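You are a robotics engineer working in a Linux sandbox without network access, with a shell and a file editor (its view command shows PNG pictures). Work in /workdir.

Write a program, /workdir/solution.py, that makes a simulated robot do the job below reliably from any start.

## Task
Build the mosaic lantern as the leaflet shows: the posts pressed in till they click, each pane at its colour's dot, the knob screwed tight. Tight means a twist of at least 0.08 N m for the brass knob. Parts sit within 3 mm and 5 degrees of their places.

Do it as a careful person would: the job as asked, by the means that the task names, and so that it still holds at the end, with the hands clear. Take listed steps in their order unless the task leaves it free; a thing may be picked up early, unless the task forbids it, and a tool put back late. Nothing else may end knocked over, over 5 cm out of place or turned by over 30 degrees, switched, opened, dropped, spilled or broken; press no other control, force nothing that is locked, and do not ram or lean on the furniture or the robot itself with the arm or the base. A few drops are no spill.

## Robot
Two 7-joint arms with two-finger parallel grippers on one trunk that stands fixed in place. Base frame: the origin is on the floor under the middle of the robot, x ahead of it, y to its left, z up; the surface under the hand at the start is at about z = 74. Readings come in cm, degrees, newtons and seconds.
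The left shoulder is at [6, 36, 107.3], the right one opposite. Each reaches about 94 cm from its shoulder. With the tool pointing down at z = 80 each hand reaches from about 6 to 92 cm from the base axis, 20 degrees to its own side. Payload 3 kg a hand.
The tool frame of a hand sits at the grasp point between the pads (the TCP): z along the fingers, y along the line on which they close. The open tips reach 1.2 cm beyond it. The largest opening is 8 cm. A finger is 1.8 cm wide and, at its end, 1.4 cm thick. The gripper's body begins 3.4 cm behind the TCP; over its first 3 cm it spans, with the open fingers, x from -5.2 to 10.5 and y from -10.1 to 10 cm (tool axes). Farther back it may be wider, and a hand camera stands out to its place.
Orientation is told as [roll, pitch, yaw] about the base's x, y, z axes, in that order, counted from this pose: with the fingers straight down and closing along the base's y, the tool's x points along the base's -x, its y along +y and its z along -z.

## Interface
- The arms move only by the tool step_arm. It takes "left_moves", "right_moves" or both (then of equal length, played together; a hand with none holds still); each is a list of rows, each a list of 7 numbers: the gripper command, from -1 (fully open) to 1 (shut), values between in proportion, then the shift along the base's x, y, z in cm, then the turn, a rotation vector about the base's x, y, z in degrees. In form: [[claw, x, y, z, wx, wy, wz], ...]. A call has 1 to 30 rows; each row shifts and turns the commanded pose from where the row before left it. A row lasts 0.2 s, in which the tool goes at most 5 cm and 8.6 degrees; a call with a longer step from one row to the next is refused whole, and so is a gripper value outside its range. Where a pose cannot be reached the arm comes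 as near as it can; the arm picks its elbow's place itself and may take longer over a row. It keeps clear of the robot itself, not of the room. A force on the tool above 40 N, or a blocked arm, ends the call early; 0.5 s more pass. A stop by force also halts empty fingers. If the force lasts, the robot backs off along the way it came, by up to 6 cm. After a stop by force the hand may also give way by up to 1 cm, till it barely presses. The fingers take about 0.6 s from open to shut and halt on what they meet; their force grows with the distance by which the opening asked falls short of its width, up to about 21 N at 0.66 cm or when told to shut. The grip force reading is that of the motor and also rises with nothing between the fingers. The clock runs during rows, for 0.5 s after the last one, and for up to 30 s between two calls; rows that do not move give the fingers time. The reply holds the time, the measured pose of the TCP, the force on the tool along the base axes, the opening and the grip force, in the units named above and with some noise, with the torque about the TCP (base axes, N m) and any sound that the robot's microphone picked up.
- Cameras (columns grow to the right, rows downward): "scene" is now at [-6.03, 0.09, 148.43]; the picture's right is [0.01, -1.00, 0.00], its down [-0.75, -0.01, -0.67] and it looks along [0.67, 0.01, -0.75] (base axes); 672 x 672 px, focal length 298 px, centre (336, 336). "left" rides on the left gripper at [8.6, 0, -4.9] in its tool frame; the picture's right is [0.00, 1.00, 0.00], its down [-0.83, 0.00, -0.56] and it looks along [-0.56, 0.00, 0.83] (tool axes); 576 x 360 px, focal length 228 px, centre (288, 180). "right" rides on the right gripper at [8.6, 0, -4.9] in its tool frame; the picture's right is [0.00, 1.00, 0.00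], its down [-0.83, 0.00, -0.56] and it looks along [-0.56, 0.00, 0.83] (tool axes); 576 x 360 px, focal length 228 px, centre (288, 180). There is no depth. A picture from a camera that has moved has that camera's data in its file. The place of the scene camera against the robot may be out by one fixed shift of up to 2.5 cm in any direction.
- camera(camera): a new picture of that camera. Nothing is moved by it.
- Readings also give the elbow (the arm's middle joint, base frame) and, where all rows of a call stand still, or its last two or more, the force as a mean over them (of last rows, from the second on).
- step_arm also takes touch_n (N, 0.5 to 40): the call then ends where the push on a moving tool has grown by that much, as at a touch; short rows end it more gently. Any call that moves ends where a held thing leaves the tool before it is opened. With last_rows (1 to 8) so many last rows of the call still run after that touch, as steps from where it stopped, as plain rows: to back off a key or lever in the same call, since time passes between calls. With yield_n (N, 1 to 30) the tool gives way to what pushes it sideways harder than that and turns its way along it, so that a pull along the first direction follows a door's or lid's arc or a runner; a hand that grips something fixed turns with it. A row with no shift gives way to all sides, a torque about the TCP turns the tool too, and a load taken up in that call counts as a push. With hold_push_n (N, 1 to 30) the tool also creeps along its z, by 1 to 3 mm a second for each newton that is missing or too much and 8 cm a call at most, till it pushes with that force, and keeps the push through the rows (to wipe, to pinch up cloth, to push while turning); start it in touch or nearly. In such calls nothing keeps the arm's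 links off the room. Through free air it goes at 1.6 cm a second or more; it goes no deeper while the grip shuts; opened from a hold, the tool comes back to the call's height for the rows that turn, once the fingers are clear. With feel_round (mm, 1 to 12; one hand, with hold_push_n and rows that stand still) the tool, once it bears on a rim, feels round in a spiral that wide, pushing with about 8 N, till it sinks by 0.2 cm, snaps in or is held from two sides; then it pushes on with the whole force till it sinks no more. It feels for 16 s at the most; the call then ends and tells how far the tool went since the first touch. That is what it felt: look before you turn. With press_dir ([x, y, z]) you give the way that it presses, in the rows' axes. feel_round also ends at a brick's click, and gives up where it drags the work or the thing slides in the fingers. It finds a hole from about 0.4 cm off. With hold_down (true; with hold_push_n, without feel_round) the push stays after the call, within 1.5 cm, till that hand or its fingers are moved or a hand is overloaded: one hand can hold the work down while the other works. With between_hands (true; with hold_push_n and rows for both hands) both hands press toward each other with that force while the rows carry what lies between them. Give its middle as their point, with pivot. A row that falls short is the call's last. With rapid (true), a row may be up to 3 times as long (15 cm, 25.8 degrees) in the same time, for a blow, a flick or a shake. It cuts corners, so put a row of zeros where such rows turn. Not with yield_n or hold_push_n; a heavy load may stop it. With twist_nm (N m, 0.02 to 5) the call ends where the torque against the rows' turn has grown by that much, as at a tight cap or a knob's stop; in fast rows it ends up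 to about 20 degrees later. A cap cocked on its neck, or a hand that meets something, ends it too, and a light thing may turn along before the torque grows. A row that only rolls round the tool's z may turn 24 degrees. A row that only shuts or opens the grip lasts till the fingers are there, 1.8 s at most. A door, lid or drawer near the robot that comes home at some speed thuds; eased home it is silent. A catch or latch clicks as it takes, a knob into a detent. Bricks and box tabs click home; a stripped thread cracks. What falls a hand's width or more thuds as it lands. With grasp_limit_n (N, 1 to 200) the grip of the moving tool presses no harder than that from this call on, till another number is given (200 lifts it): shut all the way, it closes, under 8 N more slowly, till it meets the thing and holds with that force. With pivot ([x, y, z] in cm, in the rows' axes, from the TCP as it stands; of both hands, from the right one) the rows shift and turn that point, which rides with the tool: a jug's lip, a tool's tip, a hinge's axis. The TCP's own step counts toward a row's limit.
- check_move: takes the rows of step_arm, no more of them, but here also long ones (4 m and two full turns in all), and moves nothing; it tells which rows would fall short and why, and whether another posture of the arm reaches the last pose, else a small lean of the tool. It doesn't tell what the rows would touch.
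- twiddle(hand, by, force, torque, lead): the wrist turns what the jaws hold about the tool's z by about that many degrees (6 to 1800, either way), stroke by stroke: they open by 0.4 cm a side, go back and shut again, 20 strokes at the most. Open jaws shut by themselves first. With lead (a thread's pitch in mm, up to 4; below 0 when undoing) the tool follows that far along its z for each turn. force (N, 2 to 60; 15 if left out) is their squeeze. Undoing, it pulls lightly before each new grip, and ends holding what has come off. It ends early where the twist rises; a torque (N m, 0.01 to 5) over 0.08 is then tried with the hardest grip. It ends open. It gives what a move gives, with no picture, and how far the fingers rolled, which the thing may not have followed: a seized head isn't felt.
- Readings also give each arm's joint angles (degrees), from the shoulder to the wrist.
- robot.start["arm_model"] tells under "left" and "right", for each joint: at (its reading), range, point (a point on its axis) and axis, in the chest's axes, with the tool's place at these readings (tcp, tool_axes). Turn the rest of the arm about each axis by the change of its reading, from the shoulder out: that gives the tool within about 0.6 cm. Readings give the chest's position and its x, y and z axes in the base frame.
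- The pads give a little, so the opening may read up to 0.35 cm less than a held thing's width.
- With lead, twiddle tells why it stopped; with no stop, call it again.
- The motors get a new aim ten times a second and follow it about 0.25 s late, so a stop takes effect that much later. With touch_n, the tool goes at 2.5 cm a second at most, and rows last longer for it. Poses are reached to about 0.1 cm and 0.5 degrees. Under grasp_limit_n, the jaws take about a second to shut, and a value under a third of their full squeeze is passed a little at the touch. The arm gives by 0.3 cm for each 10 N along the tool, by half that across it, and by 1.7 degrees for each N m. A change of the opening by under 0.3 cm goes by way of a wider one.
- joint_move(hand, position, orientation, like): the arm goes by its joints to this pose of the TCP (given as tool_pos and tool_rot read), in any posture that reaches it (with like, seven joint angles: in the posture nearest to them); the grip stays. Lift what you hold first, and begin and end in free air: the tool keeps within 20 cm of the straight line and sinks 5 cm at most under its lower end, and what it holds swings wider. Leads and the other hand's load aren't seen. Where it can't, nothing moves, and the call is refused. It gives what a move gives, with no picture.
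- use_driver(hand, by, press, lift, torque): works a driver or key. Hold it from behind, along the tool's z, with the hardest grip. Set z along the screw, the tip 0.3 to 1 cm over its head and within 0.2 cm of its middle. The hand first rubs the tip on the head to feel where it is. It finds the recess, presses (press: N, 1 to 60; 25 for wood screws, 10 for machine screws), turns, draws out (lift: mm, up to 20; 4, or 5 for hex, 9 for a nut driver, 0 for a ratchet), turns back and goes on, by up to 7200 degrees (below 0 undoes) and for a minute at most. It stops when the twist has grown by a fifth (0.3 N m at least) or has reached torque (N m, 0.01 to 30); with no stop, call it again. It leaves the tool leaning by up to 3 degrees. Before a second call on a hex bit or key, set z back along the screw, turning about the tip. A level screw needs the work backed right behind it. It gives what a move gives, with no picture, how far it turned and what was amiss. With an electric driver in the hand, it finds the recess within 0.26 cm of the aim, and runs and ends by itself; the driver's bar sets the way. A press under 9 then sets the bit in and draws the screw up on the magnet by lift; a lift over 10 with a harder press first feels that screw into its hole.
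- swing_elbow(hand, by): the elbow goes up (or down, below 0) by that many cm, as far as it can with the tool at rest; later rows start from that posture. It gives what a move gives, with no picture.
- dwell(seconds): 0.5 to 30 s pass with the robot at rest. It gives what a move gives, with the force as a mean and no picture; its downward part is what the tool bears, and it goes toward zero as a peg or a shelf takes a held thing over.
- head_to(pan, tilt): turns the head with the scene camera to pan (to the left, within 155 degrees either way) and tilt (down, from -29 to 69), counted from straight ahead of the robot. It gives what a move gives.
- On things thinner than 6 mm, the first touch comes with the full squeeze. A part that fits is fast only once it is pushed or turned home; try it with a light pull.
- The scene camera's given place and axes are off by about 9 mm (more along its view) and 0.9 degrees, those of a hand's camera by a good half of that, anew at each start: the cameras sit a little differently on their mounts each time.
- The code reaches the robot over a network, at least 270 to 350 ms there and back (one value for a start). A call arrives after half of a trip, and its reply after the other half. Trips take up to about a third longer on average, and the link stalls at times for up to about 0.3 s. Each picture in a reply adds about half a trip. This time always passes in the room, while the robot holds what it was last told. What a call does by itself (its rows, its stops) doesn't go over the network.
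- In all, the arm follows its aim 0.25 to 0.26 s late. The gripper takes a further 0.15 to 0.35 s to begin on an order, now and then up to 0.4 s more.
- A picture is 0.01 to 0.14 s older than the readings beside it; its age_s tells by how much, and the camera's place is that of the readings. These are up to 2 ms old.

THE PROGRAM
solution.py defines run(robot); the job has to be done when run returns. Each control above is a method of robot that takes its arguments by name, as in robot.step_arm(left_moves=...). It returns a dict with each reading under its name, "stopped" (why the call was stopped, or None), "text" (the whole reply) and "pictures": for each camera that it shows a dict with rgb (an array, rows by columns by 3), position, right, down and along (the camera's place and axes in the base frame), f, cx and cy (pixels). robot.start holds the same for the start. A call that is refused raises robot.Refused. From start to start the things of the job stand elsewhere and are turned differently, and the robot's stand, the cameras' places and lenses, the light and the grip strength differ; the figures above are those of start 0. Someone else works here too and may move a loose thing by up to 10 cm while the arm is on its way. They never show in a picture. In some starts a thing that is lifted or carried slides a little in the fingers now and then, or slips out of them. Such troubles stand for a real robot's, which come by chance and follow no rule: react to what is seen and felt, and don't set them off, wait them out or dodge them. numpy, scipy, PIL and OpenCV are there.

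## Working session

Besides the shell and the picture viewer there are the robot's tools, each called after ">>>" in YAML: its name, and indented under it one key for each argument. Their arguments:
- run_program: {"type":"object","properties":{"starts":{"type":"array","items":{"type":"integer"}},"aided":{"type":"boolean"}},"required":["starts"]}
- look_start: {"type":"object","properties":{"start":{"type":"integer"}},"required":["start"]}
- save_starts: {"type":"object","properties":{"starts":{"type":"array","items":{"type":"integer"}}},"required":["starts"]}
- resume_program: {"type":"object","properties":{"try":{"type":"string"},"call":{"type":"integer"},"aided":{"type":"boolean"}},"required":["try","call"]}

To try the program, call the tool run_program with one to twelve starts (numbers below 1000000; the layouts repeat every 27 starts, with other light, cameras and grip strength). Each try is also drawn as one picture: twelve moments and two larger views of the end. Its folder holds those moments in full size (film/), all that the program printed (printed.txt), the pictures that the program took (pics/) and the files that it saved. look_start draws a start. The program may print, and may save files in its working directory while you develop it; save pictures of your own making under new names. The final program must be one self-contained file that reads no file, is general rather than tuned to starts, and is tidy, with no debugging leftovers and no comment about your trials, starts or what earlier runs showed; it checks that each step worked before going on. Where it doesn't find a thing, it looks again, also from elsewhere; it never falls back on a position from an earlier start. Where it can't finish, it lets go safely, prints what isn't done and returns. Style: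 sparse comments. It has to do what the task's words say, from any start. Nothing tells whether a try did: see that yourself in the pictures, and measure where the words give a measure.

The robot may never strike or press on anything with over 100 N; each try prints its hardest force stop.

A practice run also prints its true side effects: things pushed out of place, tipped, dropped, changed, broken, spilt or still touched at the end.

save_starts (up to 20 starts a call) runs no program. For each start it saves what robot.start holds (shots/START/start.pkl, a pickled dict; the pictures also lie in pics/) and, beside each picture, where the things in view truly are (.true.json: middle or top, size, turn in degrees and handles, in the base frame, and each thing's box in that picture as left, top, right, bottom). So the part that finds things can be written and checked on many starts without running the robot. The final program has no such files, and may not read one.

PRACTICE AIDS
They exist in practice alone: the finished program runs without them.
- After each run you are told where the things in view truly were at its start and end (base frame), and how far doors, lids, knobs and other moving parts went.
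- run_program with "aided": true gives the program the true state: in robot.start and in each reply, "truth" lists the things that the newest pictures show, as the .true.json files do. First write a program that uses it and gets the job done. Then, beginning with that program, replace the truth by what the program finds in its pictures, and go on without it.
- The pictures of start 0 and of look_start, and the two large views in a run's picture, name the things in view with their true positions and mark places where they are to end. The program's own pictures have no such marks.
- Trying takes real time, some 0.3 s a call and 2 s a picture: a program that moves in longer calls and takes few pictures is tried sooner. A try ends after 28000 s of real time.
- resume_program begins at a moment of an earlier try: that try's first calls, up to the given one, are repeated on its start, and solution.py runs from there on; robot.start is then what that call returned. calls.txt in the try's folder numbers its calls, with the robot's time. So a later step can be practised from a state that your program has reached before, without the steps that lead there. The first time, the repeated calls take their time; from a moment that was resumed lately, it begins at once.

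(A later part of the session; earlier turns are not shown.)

```bash
cd /workdir && cat src/d_2job.py
```

```text
# ---------------------------------------------------------------- the job

# How far above its seat a part first meets the rim of what takes it.
ENTRY = {"candle": 1.2, "post": 1.1, "pane": 1.2, "roof": 0.9}
# Pairs of (x, y to the hand's own side, height, yaw to the middle) from which the hands look over the table.
LOOKOUTS = ((58, 19, 30, 0), (63, 27, 33, 35), (53, 15, 26, -15))
NUDGES = ((0, 0), (0, 0.12), (0, -0.12), (0.17, 0), (-0.17, 0))


def passing(points, start, end):
    """How near the level line from start to end comes to the points."""
    line, offsets = (end - start)[:2], points[:, :2] - start[:2]
    along = (offsets @ line / max(line @ line, 1e-9)).clip(0, 1)
    return np.linalg.norm(offsets - along[:, None] * line, axis=1).min()


class Job(Scene):
    def __init__(self, robot):
        super().__init__()
        self.robot = robot
        self.left, self.right = self.arms = Arm(robot, "left"), Arm(robot, "right")

    def other(self, arm):
        return self.right if arm is self.left else self.left

    def use(self, arm):
        """Takes the other arm out of this one's way."""
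        idle = self.other(arm)
        if gap(spot(idle.pose), spot(idle.home)) > 3:
            idle.travel(idle.home)
        return arm

    # ------------------------------------------------------------ looking

    def overview(self, lookout):
        x, y, height, yaw = lookout
        views = []
        for arm in sorted(self.arms, key=lambda a: a.side * a.pose[1, 3]):
            if not arm.load:
                arm.move(at_height(arm.pose, max(arm.pose[2, 3], TRAVEL)), rest=0)
                arm.opening = 8.0
            arm.travel(tool_at([x, y * arm.side, TABLE + height], -yaw * arm.side))
            views.append(arm.look())
        return views

    def survey(self):
        """Finds the base, checks both cameras on its dots and then finds the rest."""
        for lookout in LOOKOUTS:
            views = self.overview(lookout)
            self.base.pose, self.colours = search_base(views, WORK_AREA)
            if all(self.calibrate(arm) for arm in (self.right, self.left)):
                break
        else:
            raise Trouble("the base could not be found")
        for part in (self.holder, self.rack, self.roof, self.candle, self.knob):
            if not self.search(part, views):
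                views = views + self.find(part)
        self.sort_panes(views)

    def calibrate(self, arm):
        centre, sightings = self.base.position, []
        outward = unit((centre - self.use(arm).shoulder) * (1, 1, 0))
        arm.lens.offset = np.eye(4)
        for roll, tilt, height, back in ((65, 0, 15, 0), (0, 0, 14.5, 1), (0, 22, 22, 14), (-55, 0, 21, 2),
                                         (-110, 0, 15, 0)):
            yaw = heading(outward) + arm.side * roll
            tool = tool_at(centre + height * UP - back * direction(yaw), yaw, tilt)
            while arm.slack(tool) < 1:
                tool = shift(*-0.5 * outward) @ tool
            arm.travel(tool)
            view = arm.look()
            sightings.append((view, self.dots_near(view, 2.5)[1]))
        sightings = [(view, seen) for view, seen in sightings if len(seen) > 2]
        if len(sightings) < 4:
            return False
        self.base.pose, error = fit_lens(arm.lens, sightings, self.base.pose)
        return error < 0.4

    def find(self, part):
        """Looks the table over, from more and more places, for a part that is not where it was thought to be."""
        views = []
        for lookout in LOOKOUTS:
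            views += self.overview(lookout)
            if self.search(part.carrier or part, views):
                return views
        raise Trouble(f"the {part} cannot be found")

    def viewpoints(self, arm, tool):
        """Poses turned like this one, best first, that show the base's dots and the load's foot against the mat."""
        rims = apply(self.base.pose, (DOTS[:, None] + rings((0.5, 0), sides=4)).reshape(-1, 3))
        standing, ranked = self.others(self.base, arm.load), []
        for back, aside in itertools.product((-6, -2, 2, 6, 10), (-12, -8, -4, 0, 4, 8, 12)):
            pose = tool.copy()
            pose[:3, 3] = self.base.position + back * tool[:3, 0] - 20 * tool[:3, 2] + aside * tool[:3, 1]
            pose = at_height(pose, TRAVEL + 0.5)
            if arm.strain(pose) == np.inf or self.other(arm).side * pose[1, 3] > 18:
                continue
            view, load = arm.view.imagined(pose), [arm.load.at(pose @ arm.hold)] if arm.load else []
            merit = min(4, view.sees(rims, standing + load).reshape(6, 4).all(axis=1).sum())
            merit -= 3 * (merit < 2) + 0.06 * gap(spot(pose), spot(tool)) + 0.3 * arm.strain(pose)
            if load and arm.load.kind != "roof":
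                eye = spot(view.camera)
                rays = apply(load[0].pose, rings((1.0, 1), (1.0, -1.5), (1.0, -3.5), sides=4)) - eye
                behind = eye + rays * (TABLE - eye[2]) / rays[:, 2:]
                merit += 3 * np.mean(view.sees(behind, standing) & (np.abs(behind[:, 0] - 70) < 16))
            ranked.append((merit, pose))
        return [pose for _, pose in sorted(ranked, key=lambda item: -item[0])]

    def inspect(self, arm, tool):
        """Measures the base and, if the hand holds something, how that sits in the fingers."""
        for _ in range(2):
            for pose in self.viewpoints(arm, tool)[:5:2]:
                arm.travel(pose)
                view = arm.look()
                if (not arm.load or self.see_held(arm, view)) and self.see_dots(view):
                    return
            self.find(self.base)
            self.use(arm)
        raise Trouble("the base cannot be measured")

    # ------------------------------------------------------------ choosing how to hold

    def spins(self, part, pose):
        return [pose @ turn(z=spin) for spin in SPINS.get(part.kind, ANY_SPIN)]

    def cheapest(self, options, opening, obstacles):
        """The (cost, arm, tool) that is best once the room round the hand is counted, on the way down too."""
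        best = (np.inf, None, None)
        for cost, arm, tool in sorted(options, key=lambda option: option[0]):
            if cost >= best[0]:
                break
            room = min(hand_clearance(shift(z=z) @ tool, opening, obstacles) for z in (0, 3, 6, 9))
            if room > 0.25 and cost + 2 * max(0, 1.2 - room) < best[0]:
                best = (cost + 2 * max(0, 1.2 - room), arm, tool)
        return best

    def plan_grasp(self, part, target, arms):
        """The arm and tool pose that take the standing part so that it can be set at the target."""
        height, _, opening = GRASPS[part.kind]
        place = levelled(part.pose) @ shift(z=height)
        options = []
        for arm, tilt in itertools.product(arms, (0, 5, 10, 15, 20, 25)):
            for yaw in SPINS["pane"] if part.kind == "pane" else ANY_SPIN:
                grip = tool_at((0, 0, 0), yaw, tilt)
                cost = arm.strain(place @ grip) + 0.08 * tilt
                if cost < np.inf:
                    cost += min(arm.strain(pose @ shift(z=height) @ grip) for pose in self.spins(part, target))
                    options.append((cost, arm, place @ grip))
        _, arm, tool = self.cheapest(options, opening, self.obstacles(part))
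        if arm is None:
            raise Trouble(f"no hand can get at the {part}")
        return arm, tool

    def plan_release(self, arm, target):
        """The tool pose that best sets the load at the target, or at a pose that looks the same."""
        tools = [pose @ inverse(arm.hold) for pose in self.spins(arm.load, target)]
        options = [(arm.strain(tool) + 0.002 * np.linalg.norm(turn_between(arm.pose, tool)), arm, tool)
                   for tool in tools]
        tool = self.cheapest(options, arm.width + 1.2, self.obstacles(arm.load))[2]
        if tool is None:
            raise Trouble(f"the {arm.load} cannot be brought to its place")
        return tool

    # ------------------------------------------------------------ taking and putting

    def reach_for(self, part, target, arms):
        """Brings open fingers round a standing part, after a close look at it."""
        height, _, opening = GRASPS[part.kind]
        top = SHAPES[part.kind][0][:, 2].max()
        for _ in range(6):
            arm, tool = self.plan_grasp(part, target, arms)
            self.use(arm).travel(at_height(tool, TRAVEL), rest=0)
            arm.opening = opening
            arm.move(shift(z=top - height + 5) @ tool, pace=3)
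            expected = part.position
            if not self.see(part, [arm.look()]):
                self.find(part)
            elif gap(expected, part.position) < 1.5:
                tool = self.plan_grasp(part, target, [arm])[1]
                leaning = apply(part.pose, top * UP) - part.position - top * UP
                arm.move(shift(*leaning + (top - height + 1.8) * UP) @ tool, rest=0)
                if arm.move(tool, pace=0.5, touch_n=8, rest=1) and arm.settle(tool, within=0.08, tries=3):
                    return arm
        raise Trouble(f"the fingers cannot be brought round the {part}")

    def take(self, part, target, arms):
        _, width, opening = GRASPS[part.kind]
        for _ in range(3):
            arm = self.reach_for(part, target, arms)
            arm.jaws(0.0)
            if abs(arm.width - width) < 0.3:
                arm.hold = inverse(arm.pose) @ levelled(part.pose)
                arm.hold[1, 3] = 0
                arm.load, part.carrier = part, None
                arm.rise(2.5, pace=0.8, rest=0)
                return arm
            arm.jaws(opening)
        raise Trouble(f"the {part} cannot be gripped")

    def height_over(self, arm, tool):
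        return arm.pose[2, 3] - tool[2, 3]

    def enter(self, arm, tool):
        """Lowers the load's foot past the rim; False if it bears on something first."""
        entry, foot = ENTRY[arm.load.kind], spot(arm.hold)
        if self.height_over(arm, tool) > entry + 3:
            over = shift(z=11.3 if arm.load.kind == "pane" else entry + 4) @ tool
            arm.move(at_height(tool, arm.pose[2, 3]), over, pace=3, rest=1)
            arm.settle(over, foot, within=0.12, tries=2)
        near = shift(z=entry + 0.4) @ tool
        if not (arm.move(near, pace=0.5, touch_n=6, rest=1) and arm.settle(near, foot)):
            return False
        arm.rise(-1.0, pace=0.12, touch_n=4, rest=0)
        return self.height_over(arm, tool) < entry - 0.4

    def insert(self, arm, seat, force):
        """Sets the load into its seat in the base and presses it home."""
        part = arm.load
        for _ in range(4):
            self.inspect(arm, self.plan_release(arm, self.base.pose @ seat))
            tool = self.plan_release(arm, self.base.pose @ seat)
            for nudge in NUDGES:
                if self.enter(arm, shift(*tool[:3, :2] @ nudge * (1, 1, 0)) @ tool):
                    break
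                if self.height_over(arm, tool) > ENTRY[part.kind] + 0.5:
                    break
                arm.rise(0.5)
            if self.height_over(arm, tool) < ENTRY[part.kind] - 0.4:
                arm.rise(-self.height_over(arm, tool) - 0.03 * force - 0.4, pace=0.15, touch_n=force, rest=0)
                if self.height_over(arm, tool) < 0.45:
                    return tool
            arm.rise(2, pace=0.8, rest=0)
        raise Trouble(f"the {part} does not go in")

    def fitted_at(self, part, pose):
        part.pose, part.carrier = pose, self.base

    def set_down(self, arm, place):
        tool = self.plan_release(arm, shift(*place))
        arm.travel(shift(z=3.5) @ tool)
        arm.move(shift(z=-0.4) @ tool, pace=0.3, touch_n=4)
        arm.load.pose = levelled(at_height(arm.load.pose, TABLE))
        arm.let_go()

    # ------------------------------------------------------------ the steps

    def choose_site(self):
        """Where the base must stand for both arms to reach all of it, and whether the knob is in the way."""
        start, knob = self.base.position, self.knob.position
        fixed = [part.surface() for part in (self.holder, self.rack, self.roof)]
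        allowed = [min(8.6, passing(points, start, start) - 0.05) for points in fixed]
        best = (np.inf, None, None)
        for site in level_grid(np.arange(61, 78, 0.5), np.arange(-15, 16, 0.5), TABLE).reshape(-1, 3):
            left, right = (gap(site, arm.shoulder) for arm in self.arms)
            blocked = gap(site, knob) < 14.5 or passing(knob[None], start, site) < 9.8
            cost = max(0, left - 70) + 0.5 * max(0, right - 74) + 0.1 * gap(start, site) + 3 * blocked
            if left > 73 or right > 78 or cost > best[0]:
                continue
            if all(passing(points, start, site) > room for points, room in zip(fixed, allowed)):
                cost += sum(0.5 * max(0, 10 - passing(points, site, site)) for points in fixed)
                best = min(best, (cost, site, blocked), key=lambda option: option[0])
        if best[1] is None:
            raise Trouble("there is no room for the base within reach")
        return best[1:]

    def set_aside(self, part, site):
        obstacles = self.obstacles(part)
        places = [place for place in level_grid(np.arange(57.0, 75), np.arange(-28.0, 28), TABLE).reshape(-1, 3)
                  if gap(place, site) > 16 and passing(place[None], self.base.position, site) > 11]
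        place = min(places, key=lambda p: gap(p, part.position) + 3 * max(0, 7 - passing(obstacles, p, p)))
        self.set_down(self.take(part, shift(*place), self.arms), place)

    def fit_candle(self):
        """Sets the candle in, and draws the base by it to where both arms reach."""
        site, blocked = self.choose_site()
        if blocked:
            self.set_aside(self.knob, site)
        arm = self.take(self.candle, self.base.pose @ RECESS, self.arms)
        self.insert(arm, RECESS, 4)
        pull = (site - self.base.position) * (1, 1, 0)
        arm.move(shift(*pull + 0.1 * UP) @ arm.pose, pace=0.5, touch_n=20)
        self.move(self.base, shift(*(self.candle.position - self.base.position) * (1, 1, 0)))
        arm.let_go()
        self.fitted_at(self.candle, self.base.pose @ RECESS)
        self.inspect(arm, arm.pose)
        if not self.see(self.candle, [arm.view], (0.2, 0.2, 0, 0, 0, 0)):
            raise Trouble("the candle does not stand in its recess")

    def fit_post(self, hole):
        post = min((p for p in self.posts if not self.fitted(p)), key=lambda p: gap(p.position, self.left.shoulder))
        arm = self.take(post, self.base.pose @ hole, [self.left])
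        self.insert(arm, hole, 14)
        if "snap" not in arm.text:
            arm.rise(-1.0, pace=0.15, touch_n=22, rest=0)
        if "snap" not in arm.text:
            raise Trouble("a post does not click")
        arm.let_go()
        self.fitted_at(post, self.base.pose @ hole)

    def fit_pane(self, k):
        pane = next(p for p in self.panes if not self.fitted(p) and p.colour == self.colours[k])
        arm = self.take(pane, self.base.pose @ SLOTS[k], [self.left])
        tool = self.insert(arm, SLOTS[k], 5)
        tool = tool @ shift(y=arm.hold[1, 3])
        arm.settle(at_height(tool, arm.pose[2, 3]), within=0.06, tries=3)
        arm.ease_off(0.7, 1.7)
        self.fitted_at(pane, self.base.pose @ SLOTS[k])
        self.straighten(arm, [pane])

    def straighten(self, arm, panes):
        """A pane can tip over to one side of its slot; the fingers stand it up again."""
        for _ in range(8):
            arm.move(at_height(arm.pose, TABLE + 19))
            view = arm.look()
            for pane in panes:
                pane.pose = min((self.base.pose @ slot for slot in SLOTS), key=lambda p: gap(spot(p), pane.position))
                if not self.see(pane, [view], (0, 0, 0, 5.5, 0, 0)):
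                    raise Trouble(f"a {pane} does not stand in its slot")
            pane = max(panes, key=lambda p: lean(p.pose))
            if lean(pane.pose) < 1.6:
                return
            self.reach_for(pane, levelled(pane.pose), [arm]).ease_off(0.65, 1.7)
        raise Trouble(f"a {pane} keeps leaning")

    def fit_roof(self):
        self.straighten(self.left, self.panes)
        for _ in range(3):
            arm = self.take(self.roof, self.base.pose @ EAVES, [self.right])
            tool = self.insert(arm, EAVES, 6)
            arm.let_go()
            self.fitted_at(self.roof, tool @ arm.hold)
            arm.rise(7)
            if self.see(self.roof, [arm.look()], (0.5, 0.5, 1.0, 3, 3, 3)):
                error = inverse(tool @ arm.hold) @ self.roof.pose
                if np.linalg.norm(spot(error)) < 0.3 and lean(error) < 2:
                    return
        raise Trouble("the roof does not sit on the posts")

    def fit_knob(self):
        arm = self.take(self.knob, self.roof.pose @ STUD, [self.right])
        arm.travel(shift(z=6) @ self.plan_release(arm, self.roof.pose @ STUD))
        view = arm.look()
        if not (self.see_held(arm, view) and self.see(self.roof, [view], (1.0, 1.0, 0, 0, 0, 3))):
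            raise Trouble("the roof's stud cannot be measured")
        tool = self.plan_release(arm, levelled(self.roof.pose) @ STUD)
        arm.move(shift(z=0.8) @ tool, pace=0.5, touch_n=6)
        arm.settle(shift(z=0.8) @ tool, spot(arm.hold))
        arm.rise(-1.3, pace=0.12, touch_n=4)
        arm.load = None
        for _ in range(5):
            arm.read(self.robot.twiddle(hand=arm.hand, by=1440, force=15, torque=0.14, lead=1.0))
            if "torque" in (arm.stopped or ""):
                break
        tight = "torque" in (arm.stopped or "")
        arm.opening = 5
        arm.rise(4, pace=1)
        self.fitted_at(self.knob, levelled(self.roof.pose) @ CAP)
        if not (tight and self.see(self.knob, [arm.look()], (0, 0, 0.8, 0, 0, 0))):
            raise Trouble("the knob is not tight")

    def build(self):
        self.survey()
        self.fit_candle()
        for hole in sorted(HOLES, key=lambda h: -gap(spot(self.base.pose @ h), self.left.shoulder)):
            self.fit_post(hole)
        for colour in PANE_ORDER:
            for k in range(6):
                if self.colours[k] == colour:
                    self.fit_pane(k)
        self.fit_roof()
        self.fit_knob()


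def run(robot):
    job = Job(robot)
    try:
        job.build()
    except Trouble as trouble:
        print("Not done:", trouble.args[0])
    job.overview(LOOKOUTS[0])
```

>>> run_program:
  starts: [10,11]
  aided: true

```text
start 10: the program ran to its end; ended at 137 s after 68 calls; force stops 0; side effects: none; picture: runs/019_start10/film.png
truly, at the start (base frame, cm): lantern base middle [76.0, 4.0, 74.9], turned -90.0 degrees; pillar candle middle [58.4, -6.4, 77.3], turned 135.0 degrees; lantern roof middle [79.4, -11.3, 77.2], turned -90.0 degrees; yellow mosaic pane middle [82.9, 35.4, 79.4], turned 0.0 degrees; green mosaic pane middle [82.9, 39.0, 79.4], turned 0.0 degrees; purple mosaic pane middle [82.9, 31.8, 79.4], turned 0.0 degrees; yellow mosaic pane middle [82.9, 24.6, 79.4], turned 0.0 degrees; green mosaic pane middle [82.9, 21.0, 79.4], turned 0.0 degrees; purple mosaic pane middle [82.9, 28.2, 79.4], turned 0.0 degrees; brass knob middle [57.6, -17.4, 75.3], turned 54.0 degrees; brass post middle [64.8, 36.7, 79.8], turned -97.0 degrees; brass post middle [64.1, 31.8, 79.8], turned -97.0 degrees; brass post middle [63.5, 26.8, 79.8], turned -97.0 degrees; brass post middle [69.7, 36.1, 79.8], turned -97.0 degrees; brass post middle [69.1, 31.1, 79.8], turned -97.0 degrees; brass post middle [68.5, 26.2, 79.8], turned -97.0 degrees
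truly, at the end (base frame, cm): lantern base middle [76.0, 4.0, 74.9], turned -90.0 degrees; pillar candle middle [64.2, 7.0, 75.9], turned -93.0 degrees; lantern roof middle [79.4, -11.3, 77.2], turned -90.0 degrees; yellow mosaic pane middle [82.9, 35.4, 79.4], turned 0.0 degrees; green mosaic pane middle [82.9, 39.0, 79.4], turned 0.0 degrees; purple mosaic pane middle [82.9, 31.8, 79.4], turned 0.0 degrees; yellow mosaic pane middle [82.9, 24.6, 79.4], turned 0.0 degrees; green mosaic pane middle [82.9, 21.0, 79.4], turned 0.0 degrees; purple mosaic pane middle [82.9, 28.2, 79.4], turned 0.0 degrees; brass knob middle [57.6, -17.4, 75.3], turned 54.0 degrees; brass post middle [64.8, 36.7, 79.8], turned -97.0 degrees; brass post middle [64.1, 31.8, 79.8], turned -97.0 degrees; brass post middle [63.5, 26.8, 79.8], turned -97.0 degrees; brass post middle [69.7, 36.1, 79.8], turned -97.0 degrees; brass post middle [69.1, 31.1, 79.8], turned -97.0 degrees; brass post middle [68.5, 26.2, 79.8], turned -97.0 degrees
   held 86.4 candle True q0.32 [-0.   -0.17 -0.61] ERR [ 0.04 -0.19 -0.69] tilt 0.4/0
   dots 109.4 False [67.883  4.11  74.   ] 0.34 ERR [5.89 5.59 0.  ] tilt 0.0/0
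   dots 111.3 False [67.883  4.11  74.   ] 0.34 ERR [5.89 5.59 0.  ] tilt 0.0/0
   dots 113.5 False [67.883  4.11  74.   ] 0.34 ERR [5.88 5.6  0.  ] tilt 0.0/0
   search 121.7 base True [76.  4. 74.] ERR [-0.02 -0.02  0.  ] tilt 0.0/0
   see 128.2 candle False q0.00 [0. 0. 0.] lean 0.0 ERR [-10.53  -6.06   2.  ] tilt 0.0/90
Not done: the candle does not stand in its recess

start 11: the program ran to its end; ended at 188 s after 91 calls; force stops 0; side effects: wl post is still touched; picture: runs/019_start11/film.png
truly, at the start (base frame, cm): lantern base middle [74.7, -5.9, 74.9], turned -97.0 degrees; pillar candle middle [58.2, 2.5, 77.3], turned 58.0 degrees; lantern roof middle [76.6, -28.2, 77.2], turned -70.0 degrees; yellow mosaic pane middle [82.9, 21.3, 79.4], turned 0.0 degrees; green mosaic pane middle [82.9, 24.9, 79.4], turned 0.0 degrees; purple mosaic pane middle [82.9, 17.7, 79.4], turned 0.0 degrees; yellow mosaic pane middle [82.9, 10.5, 79.4], turned 0.0 degrees; green mosaic pane middle [82.9, 6.9, 79.4], turned 0.0 degrees; purple mosaic pane middle [82.9, 14.1, 79.4], turned 0.0 degrees; brass knob middle [60.0, -17.1, 75.3], turned 172.0 degrees; brass post middle [65.6, 21.2, 79.8], turned -98.0 degrees; brass post middle [64.9, 16.2, 79.8], turned -98.0 degrees; brass post middle [64.3, 11.3, 79.8], turned -98.0 degrees; brass post middle [70.6, 20.5, 79.8], turned -98.0 degrees; brass post middle [69.9, 15.6, 79.8], turned -98.0 degrees; brass post middle [69.2, 10.6, 79.8], turned -98.0 degrees
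truly, at the end (base frame, cm): lantern base middle [65.3, -1.7, 74.9], turned -97.0 degrees; pillar candle middle [65.2, -1.7, 77.9], turned 49.0 degrees; lantern roof middle [76.6, -28.2, 77.2], turned -70.0 degrees; yellow mosaic pane middle [82.9, 21.3, 79.4], turned 0.0 degrees; green mosaic pane middle [82.9, 24.9, 79.4], turned 0.0 degrees; purple mosaic pane middle [82.9, 17.7, 79.4], turned 0.0 degrees; yellow mosaic pane middle [82.9, 10.5, 79.4], turned 0.0 degrees; green mosaic pane middle [82.9, 6.9, 79.4], turned 0.0 degrees; purple mosaic pane middle [82.9, 14.1, 79.4], turned 0.0 degrees; brass knob middle [60.0, -17.1, 75.3], turned 172.0 degrees; brass post middle [58.1, 19.0, 101.2], turned -46.0 degrees; brass post middle [64.9, 16.2, 79.8], turned -98.0 degrees; brass post middle [64.3, 11.3, 79.8], turned -98.0 degrees; brass post middle [70.6, 20.5, 79.8], turned -98.0 degrees; brass post middle [69.9, 15.6, 79.8], turned -98.0 degrees; brass post middle [69.2, 10.6, 79.8], turned -98.0 degrees
   see 78.8 candle False q0.04 [0. 0. 0.] lean 0.0 ERR [ 0.29 -6.27  0.  ] tilt 0.0/0
   search 87.8 candle True [62.9 -1.9 74. ] ERR [-0.05  0.05  0.  ] tilt 0.0/0
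   held 155.3 post False q0.00 [0. 0. 0.] ERR [ 0.01  0.03 -0.05] tilt 0.3/0
   held 157.5 post False q0.00 [0. 0. 0.] ERR [-0.02 -0.    0.06] tilt 0.1/0
   held 160.0 post False q0.00 [0. 0. 0.] ERR [ 0.01  0.06 -0.02] tilt 0.2/0
   search 167.9 base True [ 76.9 -28.2  74. ] ERR [-11.63  26.46   0.  ] tilt 0.0/0
   search 177.6 base True [65.8 -2.  74. ] ERR [-0.51  0.28  0.  ] tilt 0.0/0
Not done: the base cannot be measured
```

```bash
cd /workdir && cat dev/kit.py dev/pv.py; ls runs/019_start10; cut -c1-220 runs/019_start10/log.txt | tail -50
```

```text
import sys,json,pickle,glob,time,os,types
from PIL import Image, ImageDraw
for f in ('a_geom','b_vision','b_wshape','c_arm'):
    if os.path.exists(f'/workdir/src/{f}.py'): exec(compile(open(f'/workdir/src/{f}.py').read(),f'/workdir/src/{f}.py','exec'))
np.set_printoptions(suppress=True,linewidth=200,precision=3)
def load(f): return pickle.load(open(f,'rb'))
def mkarm(read,h):
    read=dict(read); read.setdefault('text',''); read.setdefault('stopped',None)
    return Arm(types.SimpleNamespace(start=read),h)
def startviews(s):
    d=load(f'/workdir/shots/{s}/start.pkl'); out=[]
    for h in('left','right'):
        a=mkarm(d,h)
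        if abs(a.pose[1,3])<50: out.append(View(d['pictures'][h],a))
    return out
def starttruth(s):
    T={}
    for c in ['scene','left','right']:
        for t in json.load(open(f'/workdir/shots/{s}/pics/000_{c}.true.json'))['things']: T[(t['name'],tuple(t['centre']))]=t
    return list(T.values())
def tr(T,n): return [t for t in T if n in t['name']]
def yawof(p): return heading(p[:3,0])
NAMES={'base':'lantern base','candle':'pillar candle','roof':'lantern roof','knob':'brass knob','post':'brass post','holder':'post holder','rack':'pane holder'}
def pname(p): return NAMES.get(p.kind) or f'{p.colour} mosaic pane'
def tpose(t):
    dy=90 if 'lantern' in t['name'] else 0
    return shift(t['centre'][0],t['centre'][1],t['centre'][2]-t['size'][2]/2)@turn(z=t['yaw']+dy)
def vload(f):
    d=load(f); lens=Lens(); lens.offset=d['offset']; lens.grey=d['grey']
    pic=dict(d['pic'],rgb=cv2.imdecode(d['png'],1))
    v=View(pic,types.SimpleNamespace(lens=lens,pose=d['pose'],width=d['width'])); v.raw=pic['rgb']; v.d=d; v.name=f
    v.parts=[]
    for k,c,p,s in d['parts']:
        q=Part(k,p,c); q.seat=s; v.parts.append(q)
    return v
def montage(ims,out,cols,sc=1):
    ims=[cv2.resize(i,None,fx=sc,fy=sc,interpolation=cv2.INTER_AREA if sc<1 else cv2.INTER_NEAREST) for i in ims]
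    ims=[np.dstack([i]*3) if i.ndim==2 else i for i in ims]
    h=max(i.shape[0] for i in ims); w=max(i.shape[1] for i in ims); W=np.zeros((h*((len(ims)+cols-1)//cols),w*cols,3),np.uint8)
    for k,i in enumerate(ims): W[k//cols*h:k//cols*h+i.shape[0],k%cols*w:k%cols*w+i.shape[1]]=i
    Image.fromarray(W).save(out)
def draw(v,parts,others,box=None,sc=3,pad=25,img=None,gain=1.0):
    o=Outline(v,parts,others or [Part('knob',shift(0,0,0))],160); im=(v.rgb*150*gain).clip(0,255).astype(np.uint8) if img is None else np.dstack([(img*255).astype(np.uint8)]*3)
    px=np.concatenate([v.project(p) for _,p,_ in o.strokes]) if o.strokes else np.array([[288,180.]])
    c=(px.min(0)+px.max(0))/2; h=np.array(box) /2 if box else np.ptp(px,axis=0)/2+pad
    x0,y0=(c-h).astype(int); w,hh=(2*h).astype(int)
    M=np.float32([[sc,0,(-x0+.5)*sc-.5],[0,sc,(-y0+.5)*sc-.5]]); im=cv2.warpAffine(im,M,(int(w*sc),int(hh*sc)),flags=cv2.INTER_CUBIC)
    for p in px@M[:,:2].T+M[:,2]: cv2.circle(im,tuple((p*16).astype(int)),12,(255,0,0),-1,cv2.LINE_AA,4)
    return np.ascontiguousarray(im[::-1,::-1])
import sys,pickle,cv2,numpy as np
from PIL import Image, ImageDraw
out,cols,sc=sys.argv[1],int(sys.argv[2]),float(sys.argv[3]); ims=[]
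for f in sys.argv[4:]:
    im=Image.fromarray(cv2.imdecode(pickle.load(open(f,'rb'))['png'],1)).rotate(180); im=im.resize((int(im.width*sc),int(im.height*sc)),Image.LANCZOS)
    ImageDraw.Draw(im).text((3,3),f.replace('runs/',''),fill=(255,255,0)); ims.append(im)
w,h=ims[0].size; W=Image.new('RGB',(w*cols,h*((len(ims)+cols-1)//cols)))
for i,im in enumerate(ims): W.paste(im,((i%cols)*w,(i//cols)*h))
W.save(out)
calls.txt
film
film.png
log.txt
pics
printed.txt
solution.py
v001_overview.pkl
v002_overview.pkl
v003_calibrate.pkl
v004_calibrate.pkl
v005_calibrate.pkl
v006_calibrate.pkl
v007_calibrate.pkl
v008_calibrate.pkl
v009_calibrate.pkl
v010_calibrate.pkl
v011_calibrate.pkl
v012_calibrate.pkl
v013_reach_for.pkl
v014_inspect.pkl
v015_inspect.pkl
v016_inspect.pkl
v017_inspect.pkl
v018_overview.pkl
v019_overview.pkl
v020_inspect.pkl
v021_overview.pkl
v022_overview.pkl
73.2 l reach_for<take<fit_candle p[58.52, -6.56, 83.93] r[-0.2, -5.0, -45.2] F[-0.2, -0.2, -1.7] w5.98 j4 101.1 j7 7.4 
   PIC 13 reach_for
   see 73.2 candle True q0.78 [-0.05 -0.08  0.  ] lean 0.0 ERR [0.06 0.02 0.  ] tilt 0.0/0
75.1 l reach_for<take<fit_candle p[58.28, -6.39, 80.93] r[-0.2, -5.0, -45.2] F[-0.7, -0.4, 0.6] w5.98 j4 101.1 j7 8.2 
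77.6 l reach_for<take<fit_candle p[58.44, -6.25, 77.41] r[-0.2, -5.0, -44.7] F[0.0, 1.0, 0.6] w5.98 j4 99.5 j7 9.4 
78.8 l settle<reach_for<take<fit_candle p[58.42, -6.36, 77.39] r[-0.2, -5.0, -44.7] F[-0.2, -1.2, -0.6] w5.98 j4 99.4 j7 9.4 
80.9 l jaws<take<fit_candle p[58.34, -6.35, 77.48] r[0.1, -5.2, -44.7] F[0.4, -0.3, 0.0] w3.74 j4 99.8 j7 9.8 
82.5 l take<fit_candle p[58.44, -6.37, 79.96] r[0.1, -5.2, -44.7] F[0.2, 0.1, -0.2] w3.74 j4 100.7 j7 9.1 
86.4 l travel<inspect<insert<fit_candle p[67.27, 12.35, 98.0] r[0.4, -4.9, -44.3] F[-0.5, -0.4, -0.8] w3.74 j4 104.1 j7 -16.6 
   PIC 14 inspect
   held 86.4 candle True q0.32 [-0.   -0.17 -0.61] ERR [ 0.04 -0.19 -0.69] tilt 0.4/0
   dots 86.4 True [75.983  4.025 74.   ] 0.34 ERR [ 0.03 -0.01  0.  ] tilt 0.0/0
90.0 l enter<insert<fit_candle p[75.86, 3.83, 83.87] r[0.0, -5.3, -44.3] F[0.5, -0.2, -0.6] w3.74 j4 71.6 j7 -11.6 
92.6 l enter<insert<fit_candle p[76.04, 3.89, 80.26] r[0.0, -5.2, -44.3] F[0.4, 0.3, -1.5] w3.74 j4 69.7 j7 -11.7 
93.9 l settle<enter<insert<fit_candle p[75.95, 3.89, 80.34] r[0.0, -5.2, -44.3] F[0.3, 1.4, -0.2] w3.74 j4 70.1 j7 -11.7 
95.1 l settle<enter<insert<fit_candle p[75.94, 3.88, 80.21] r[0.0, -5.2, -44.3] F[0.2, -0.1, -1.4] w3.74 j4 70.1 j7 -11.7 
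96.4 l settle<enter<insert<fit_candle p[75.83, 3.88, 80.31] r[0.0, -5.3, -44.3] F[-0.3, 1.5, -0.3] w3.74 j4 70.5 j7 -11.6 
99.0 l enter<insert<fit_candle p[75.71, 3.95, 79.27] r[0.0, -5.2, -44.3] F[0.2, 0.3, -0.1] w3.74 j4 70.4 j7 -10.6 
   enter 99.0 candle True [-0.14  0.03  0.58]
101.0 l insert<fit_candle p[75.85, 4.02, 78.88] r[0.1, -5.2, -44.3] F[1.3, 0.3, -0.8] w3.74 j4 69.9 j7 -10.8 stopped in row 6 (left hand): TOUCH
105.5 l fit_candle p[67.74, 4.01, 79.16] r[0.1, -5.4, -44.3] F[-0.2, 0.8, 2.5] w3.74 j4 94.7 j7 -4.5 
106.9 l jaws<let_go<fit_candle p[67.74, 4.0, 79.04] r[0.1, -5.3, -44.3] F[-0.6, 0.5, -0.1] w4.97 j4 94.7 j7 -4.5 
109.4 l travel<inspect<fit_candle p[67.89, 3.88, 98.08] r[0.1, -5.3, -44.3] F[0.5, 0.3, 1.2] w4.97 j4 93.6 j7 -8.9 
   PIC 15 inspect
   dots 109.4 False [67.883  4.11  74.   ] 0.34 ERR [5.89 5.59 0.  ] tilt 0.0/0
111.3 l travel<inspect<fit_candle p[65.11, 1.01, 98.08] r[0.1, -5.3, -44.3] F[1.2, -0.8, 0.4] w4.97 j4 96.6 j7 -5.4 
   PIC 16 inspect
   dots 111.3 False [67.883  4.11  74.   ] 0.34 ERR [5.89 5.59 0.  ] tilt 0.0/0
113.5 l travel<inspect<fit_candle p[70.77, 6.97, 98.01] r[-0.2, -5.1, -44.4] F[-0.4, -0.4, -0.6] w4.97 j4 89.5 j7 -13.0 
   PIC 17 inspect
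   dots 113.5 False [67.883  4.11  74.   ] 0.34 ERR [5.88 5.6  0.  ] tilt 0.0/0
115.0 l overview<find<inspect<fit_candle p[70.77, 6.99, 98.0] r[-0.2, -5.1, -44.4] F[0.3, -0.5, -1.2] w4.97 j4 89.5 j7 -13.0 
117.7 l travel<overview<find<inspect p[58.08, 19.15, 103.93] r[0.0, 0.1, -0.2] F[-0.2, 0.5, 0.7] w8.01 j4 121.1 j7 18.3 
   PIC 18 overview
119.2 r overview<find<inspect<fit_candle p[47.78, -41.83, 103.73] r[-0.1, 0.0, 0.2] F[-0.4, 0.4, 0.0] w8.01 j4 144.6 j7 -11.9 
121.7 r travel<overview<find<inspect p[57.94, -18.93, 104.2] r[-0.1, 0.0, 0.2] F[0.5, -0.4, -0.9] w8.01 j4 121.1 j7 18.9 
   PIC 19 overview
   search 121.7 base True [76.  4. 74.] ERR [-0.02 -0.02  0.  ] tilt 0.0/0
125.5 r travel<use<inspect<fit_candle p[47.89, -42.11, 104.02] r[0.1, -0.2, -0.2] F[-0.9, -0.5, 0.6] w8.01 j4 144.2 j7 -12.3 
128.2 l travel<inspect<fit_candle p[67.61, 6.63, 97.96] r[0.1, -5.6, -44.3] F[0.0, -0.9, -0.7] w8.01 j4 98.0 j7 -10.9 
   PIC 20 inspect
   dots 128.2 True [75.971  3.982 74.   ] 0.35 ERR [0.01 0.03 0.  ] tilt 0.0/0
   see 128.2 candle False q0.00 [0. 0. 0.] lean 0.0 ERR [-10.53  -6.06   2.  ] tilt 0.0/90
Not done: the candle does not stand in its recess
129.8 l overview p[67.6, 6.64, 97.96] r[0.1, -5.6, -44.2] F[0.9, 0.0, -0.8] w8.01 j4 98.0 j7 -10.9 
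132.4 l travel<overview p[58.04, 19.05, 103.98] r[0.2, -0.1, -0.1] F[-0.1, 0.1, -0.7] w8.01 j4 121.2 j7 18.7 
   PIC 21 overview
134.0 r overview p[47.91, -42.11, 103.96] r[0.1, -0.2, -0.1] F[0.0, 0.4, -0.6] w8.01 j4 144.2 j7 -12.3 
136.5 r travel<overview p[58.07, -18.84, 103.92] r[0.0, -0.1, -0.1] F[0.7, -0.5, 0.1] w8.01 j4 121.1 j7 19.2 
   PIC 22 overview
```

```bash
cd /workdir && python dev/pv.py /tmp/a.png 2 1.3 runs/019_start10/v013* runs/019_start10/v014* runs/019_start11/v01[89]* runs/019_start11/v02[01]*; cut -c1-220 runs/019_start11/log.txt | grep -n -A22 "fit_post" | head -60
```

```text
78:139.0 l travel<reach_for<take<fit_post p[65.32, 21.26, 97.56] r[0.0, 0.2, -52.3] F[0.0, -0.3, 0.2] w7.98 j4 110.8 j7 -30.2 
79:141.6 l reach_for<take<fit_post p[65.41, 21.12, 89.99] r[-0.1, -0.3, -52.3] F[0.2, 0.3, -0.8] w2.43 j4 113.1 j7 -27.4 
80-   PIC 19 reach_for
81-   see 141.6 holder True q0.71 [ 0.23 -0.09  0.  ] lean 0.0 
82-   see 141.6 post True q0.59 [ 0.23 -0.07  0.  ] lean 0.0 ERR [-0.01  0.04  0.05] tilt 0.0/0
83:143.5 l reach_for<take<fit_post p[65.55, 21.18, 86.76] r[0.3, 0.0, -52.3] F[0.7, -1.3, 0.0] w2.43 j4 112.7 j7 -24.8 
84:146.4 l reach_for<take<fit_post p[65.5, 21.21, 82.75] r[-0.1, 0.4, -52.3] F[0.2, 0.2, 0.0] w2.43 j4 112.0 j7 -23.3 
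85:147.7 l settle<reach_for<take<fit_post p[65.6, 21.2, 82.65] r[-0.1, 0.4, -52.3] F[-0.5, -0.1, -0.4] w2.43 j4 111.8 j7 -23.3 
86:149.2 l jaws<take<fit_post p[65.6, 21.2, 82.66] r[-0.1, 0.4, -52.3] F[0.6, 0.8, -0.4] w1.03 j4 111.8 j7 -23.3 
87:150.9 l take<fit_post p[65.59, 21.13, 85.11] r[-0.1, 0.4, -52.3] F[0.7, 0.1, -0.6] w1.03 j4 112.2 j7 -24.3 
88:155.3 l travel<inspect<insert<fit_post p[69.28, -6.38, 97.96] r[-0.3, 0.2, -51.5] F[0.6, 0.5, -0.6] w1.03 j4 62.4 j7 -8.8 
89-   PIC 20 inspect
90-   held 155.3 post False q0.00 [0. 0. 0.] ERR [ 0.01  0.03 -0.05] tilt 0.3/0
91:157.5 l travel<inspect<insert<fit_post p[69.92, -0.79, 98.07] r[-0.2, 0.3, -51.1] F[0.4, 0.6, 0.7] w1.03 j4 72.9 j7 -10.9 
92-   PIC 21 inspect
93-   held 157.5 post False q0.00 [0. 0. 0.] ERR [-0.02 -0.    0.06] tilt 0.1/0
94:160.0 l travel<inspect<insert<fit_post p[63.45, -6.12, 97.99] r[0.1, 0.5, -51.1] F[1.1, 0.7, 0.3] w1.03 j4 81.9 j7 -3.6 
95-   PIC 22 inspect
96-   held 160.0 post False q0.00 [0. 0. 0.] ERR [ 0.01  0.06 -0.02] tilt 0.2/0
97-163.7 l travel<overview<find<inspect p[57.83, 19.11, 104.16] r[-0.1, -0.2, 0.2] F[0.1, 0.4, -0.5] w1.03 j4 121.7 j7 18.7 
98-   PIC 23 overview
99-165.4 r overview<find<inspect<insert p[48.22, -42.14, 104.07] r[0.0, 0.4, 0.2] F[0.2, -0.5, 0.0] w4.89 j4 143.2 j7 -13.3 
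100-167.9 r travel<overview<find<inspect p[57.75, -18.82, 104.13] r[0.2, 0.0, 0.0] F[0.6, -0.1, 0.0] w7.99 j4 121.6 j7 18.9 
101-   PIC 24 overview
102-   search 167.9 base True [ 76.9 -28.2  74. ] ERR [-11.63  26.46   0.  ] tilt 0.0/0
103-171.9 r travel<use<inspect<insert p[48.15, -42.11, 103.89] r[-0.1, -0.1, -0.4] F[-0.4, -0.4, 0.5] w7.99 j4 143.9 j7 -12.9 
104-173.4 l travel<overview<find<inspect p[58.04, 18.94, 103.91] r[-0.1, 0.3, 0.1] F[0.3, -0.6, 0.2] w1.03 j4 121.0 j7 18.9 
105-   PIC 25 overview
106-175.1 r overview<find<inspect<insert p[48.17, -42.08, 103.89] r[-0.1, -0.1, -0.4] F[0.3, -0.5, 1.1] w7.99 j4 143.9 j7 -12.8 
107-177.6 r travel<overview<find<inspect p[57.78, -19.08, 103.77] r[0.0, -0.1, 0.0] F[-1.0, 0.5, 0.1] w7.99 j4 122.0 j7 19.0 
108-   PIC 26 overview
109-   search 177.6 base True [65.8 -2.  74. ] ERR [-0.51  0.28  0.  ] tilt 0.0/0
110-181.4 r travel<use<inspect<insert p[48.13, -42.22, 104.27] r[0.0, -0.2, 0.0] F[0.0, 0.1, -0.3] w7.99 j4 143.6 j7 -13.7 
111-Not done: the base cannot be measured
112-182.9 l travel<overview p[58.03, 19.0, 104.07] r[0.2, -0.1, -0.2] F[-0.7, 0.3, -0.1] w1.03 j4 121.1 j7 18.8 
113-   PIC 27 overview
114-184.6 r overview p[48.15, -42.19, 104.27] r[0.0, -0.2, 0.0] F[0.0, 0.2, -0.4] w7.99 j4 143.6 j7 -13.7 
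115-187.1 r travel<overview p[58.01, -18.68, 104.07] r[-0.1, 0.1, 0.2] F[0.3, -0.1, -0.5] w7.99 j4 120.8 j7 19.4 
116-   PIC 28 overview
```

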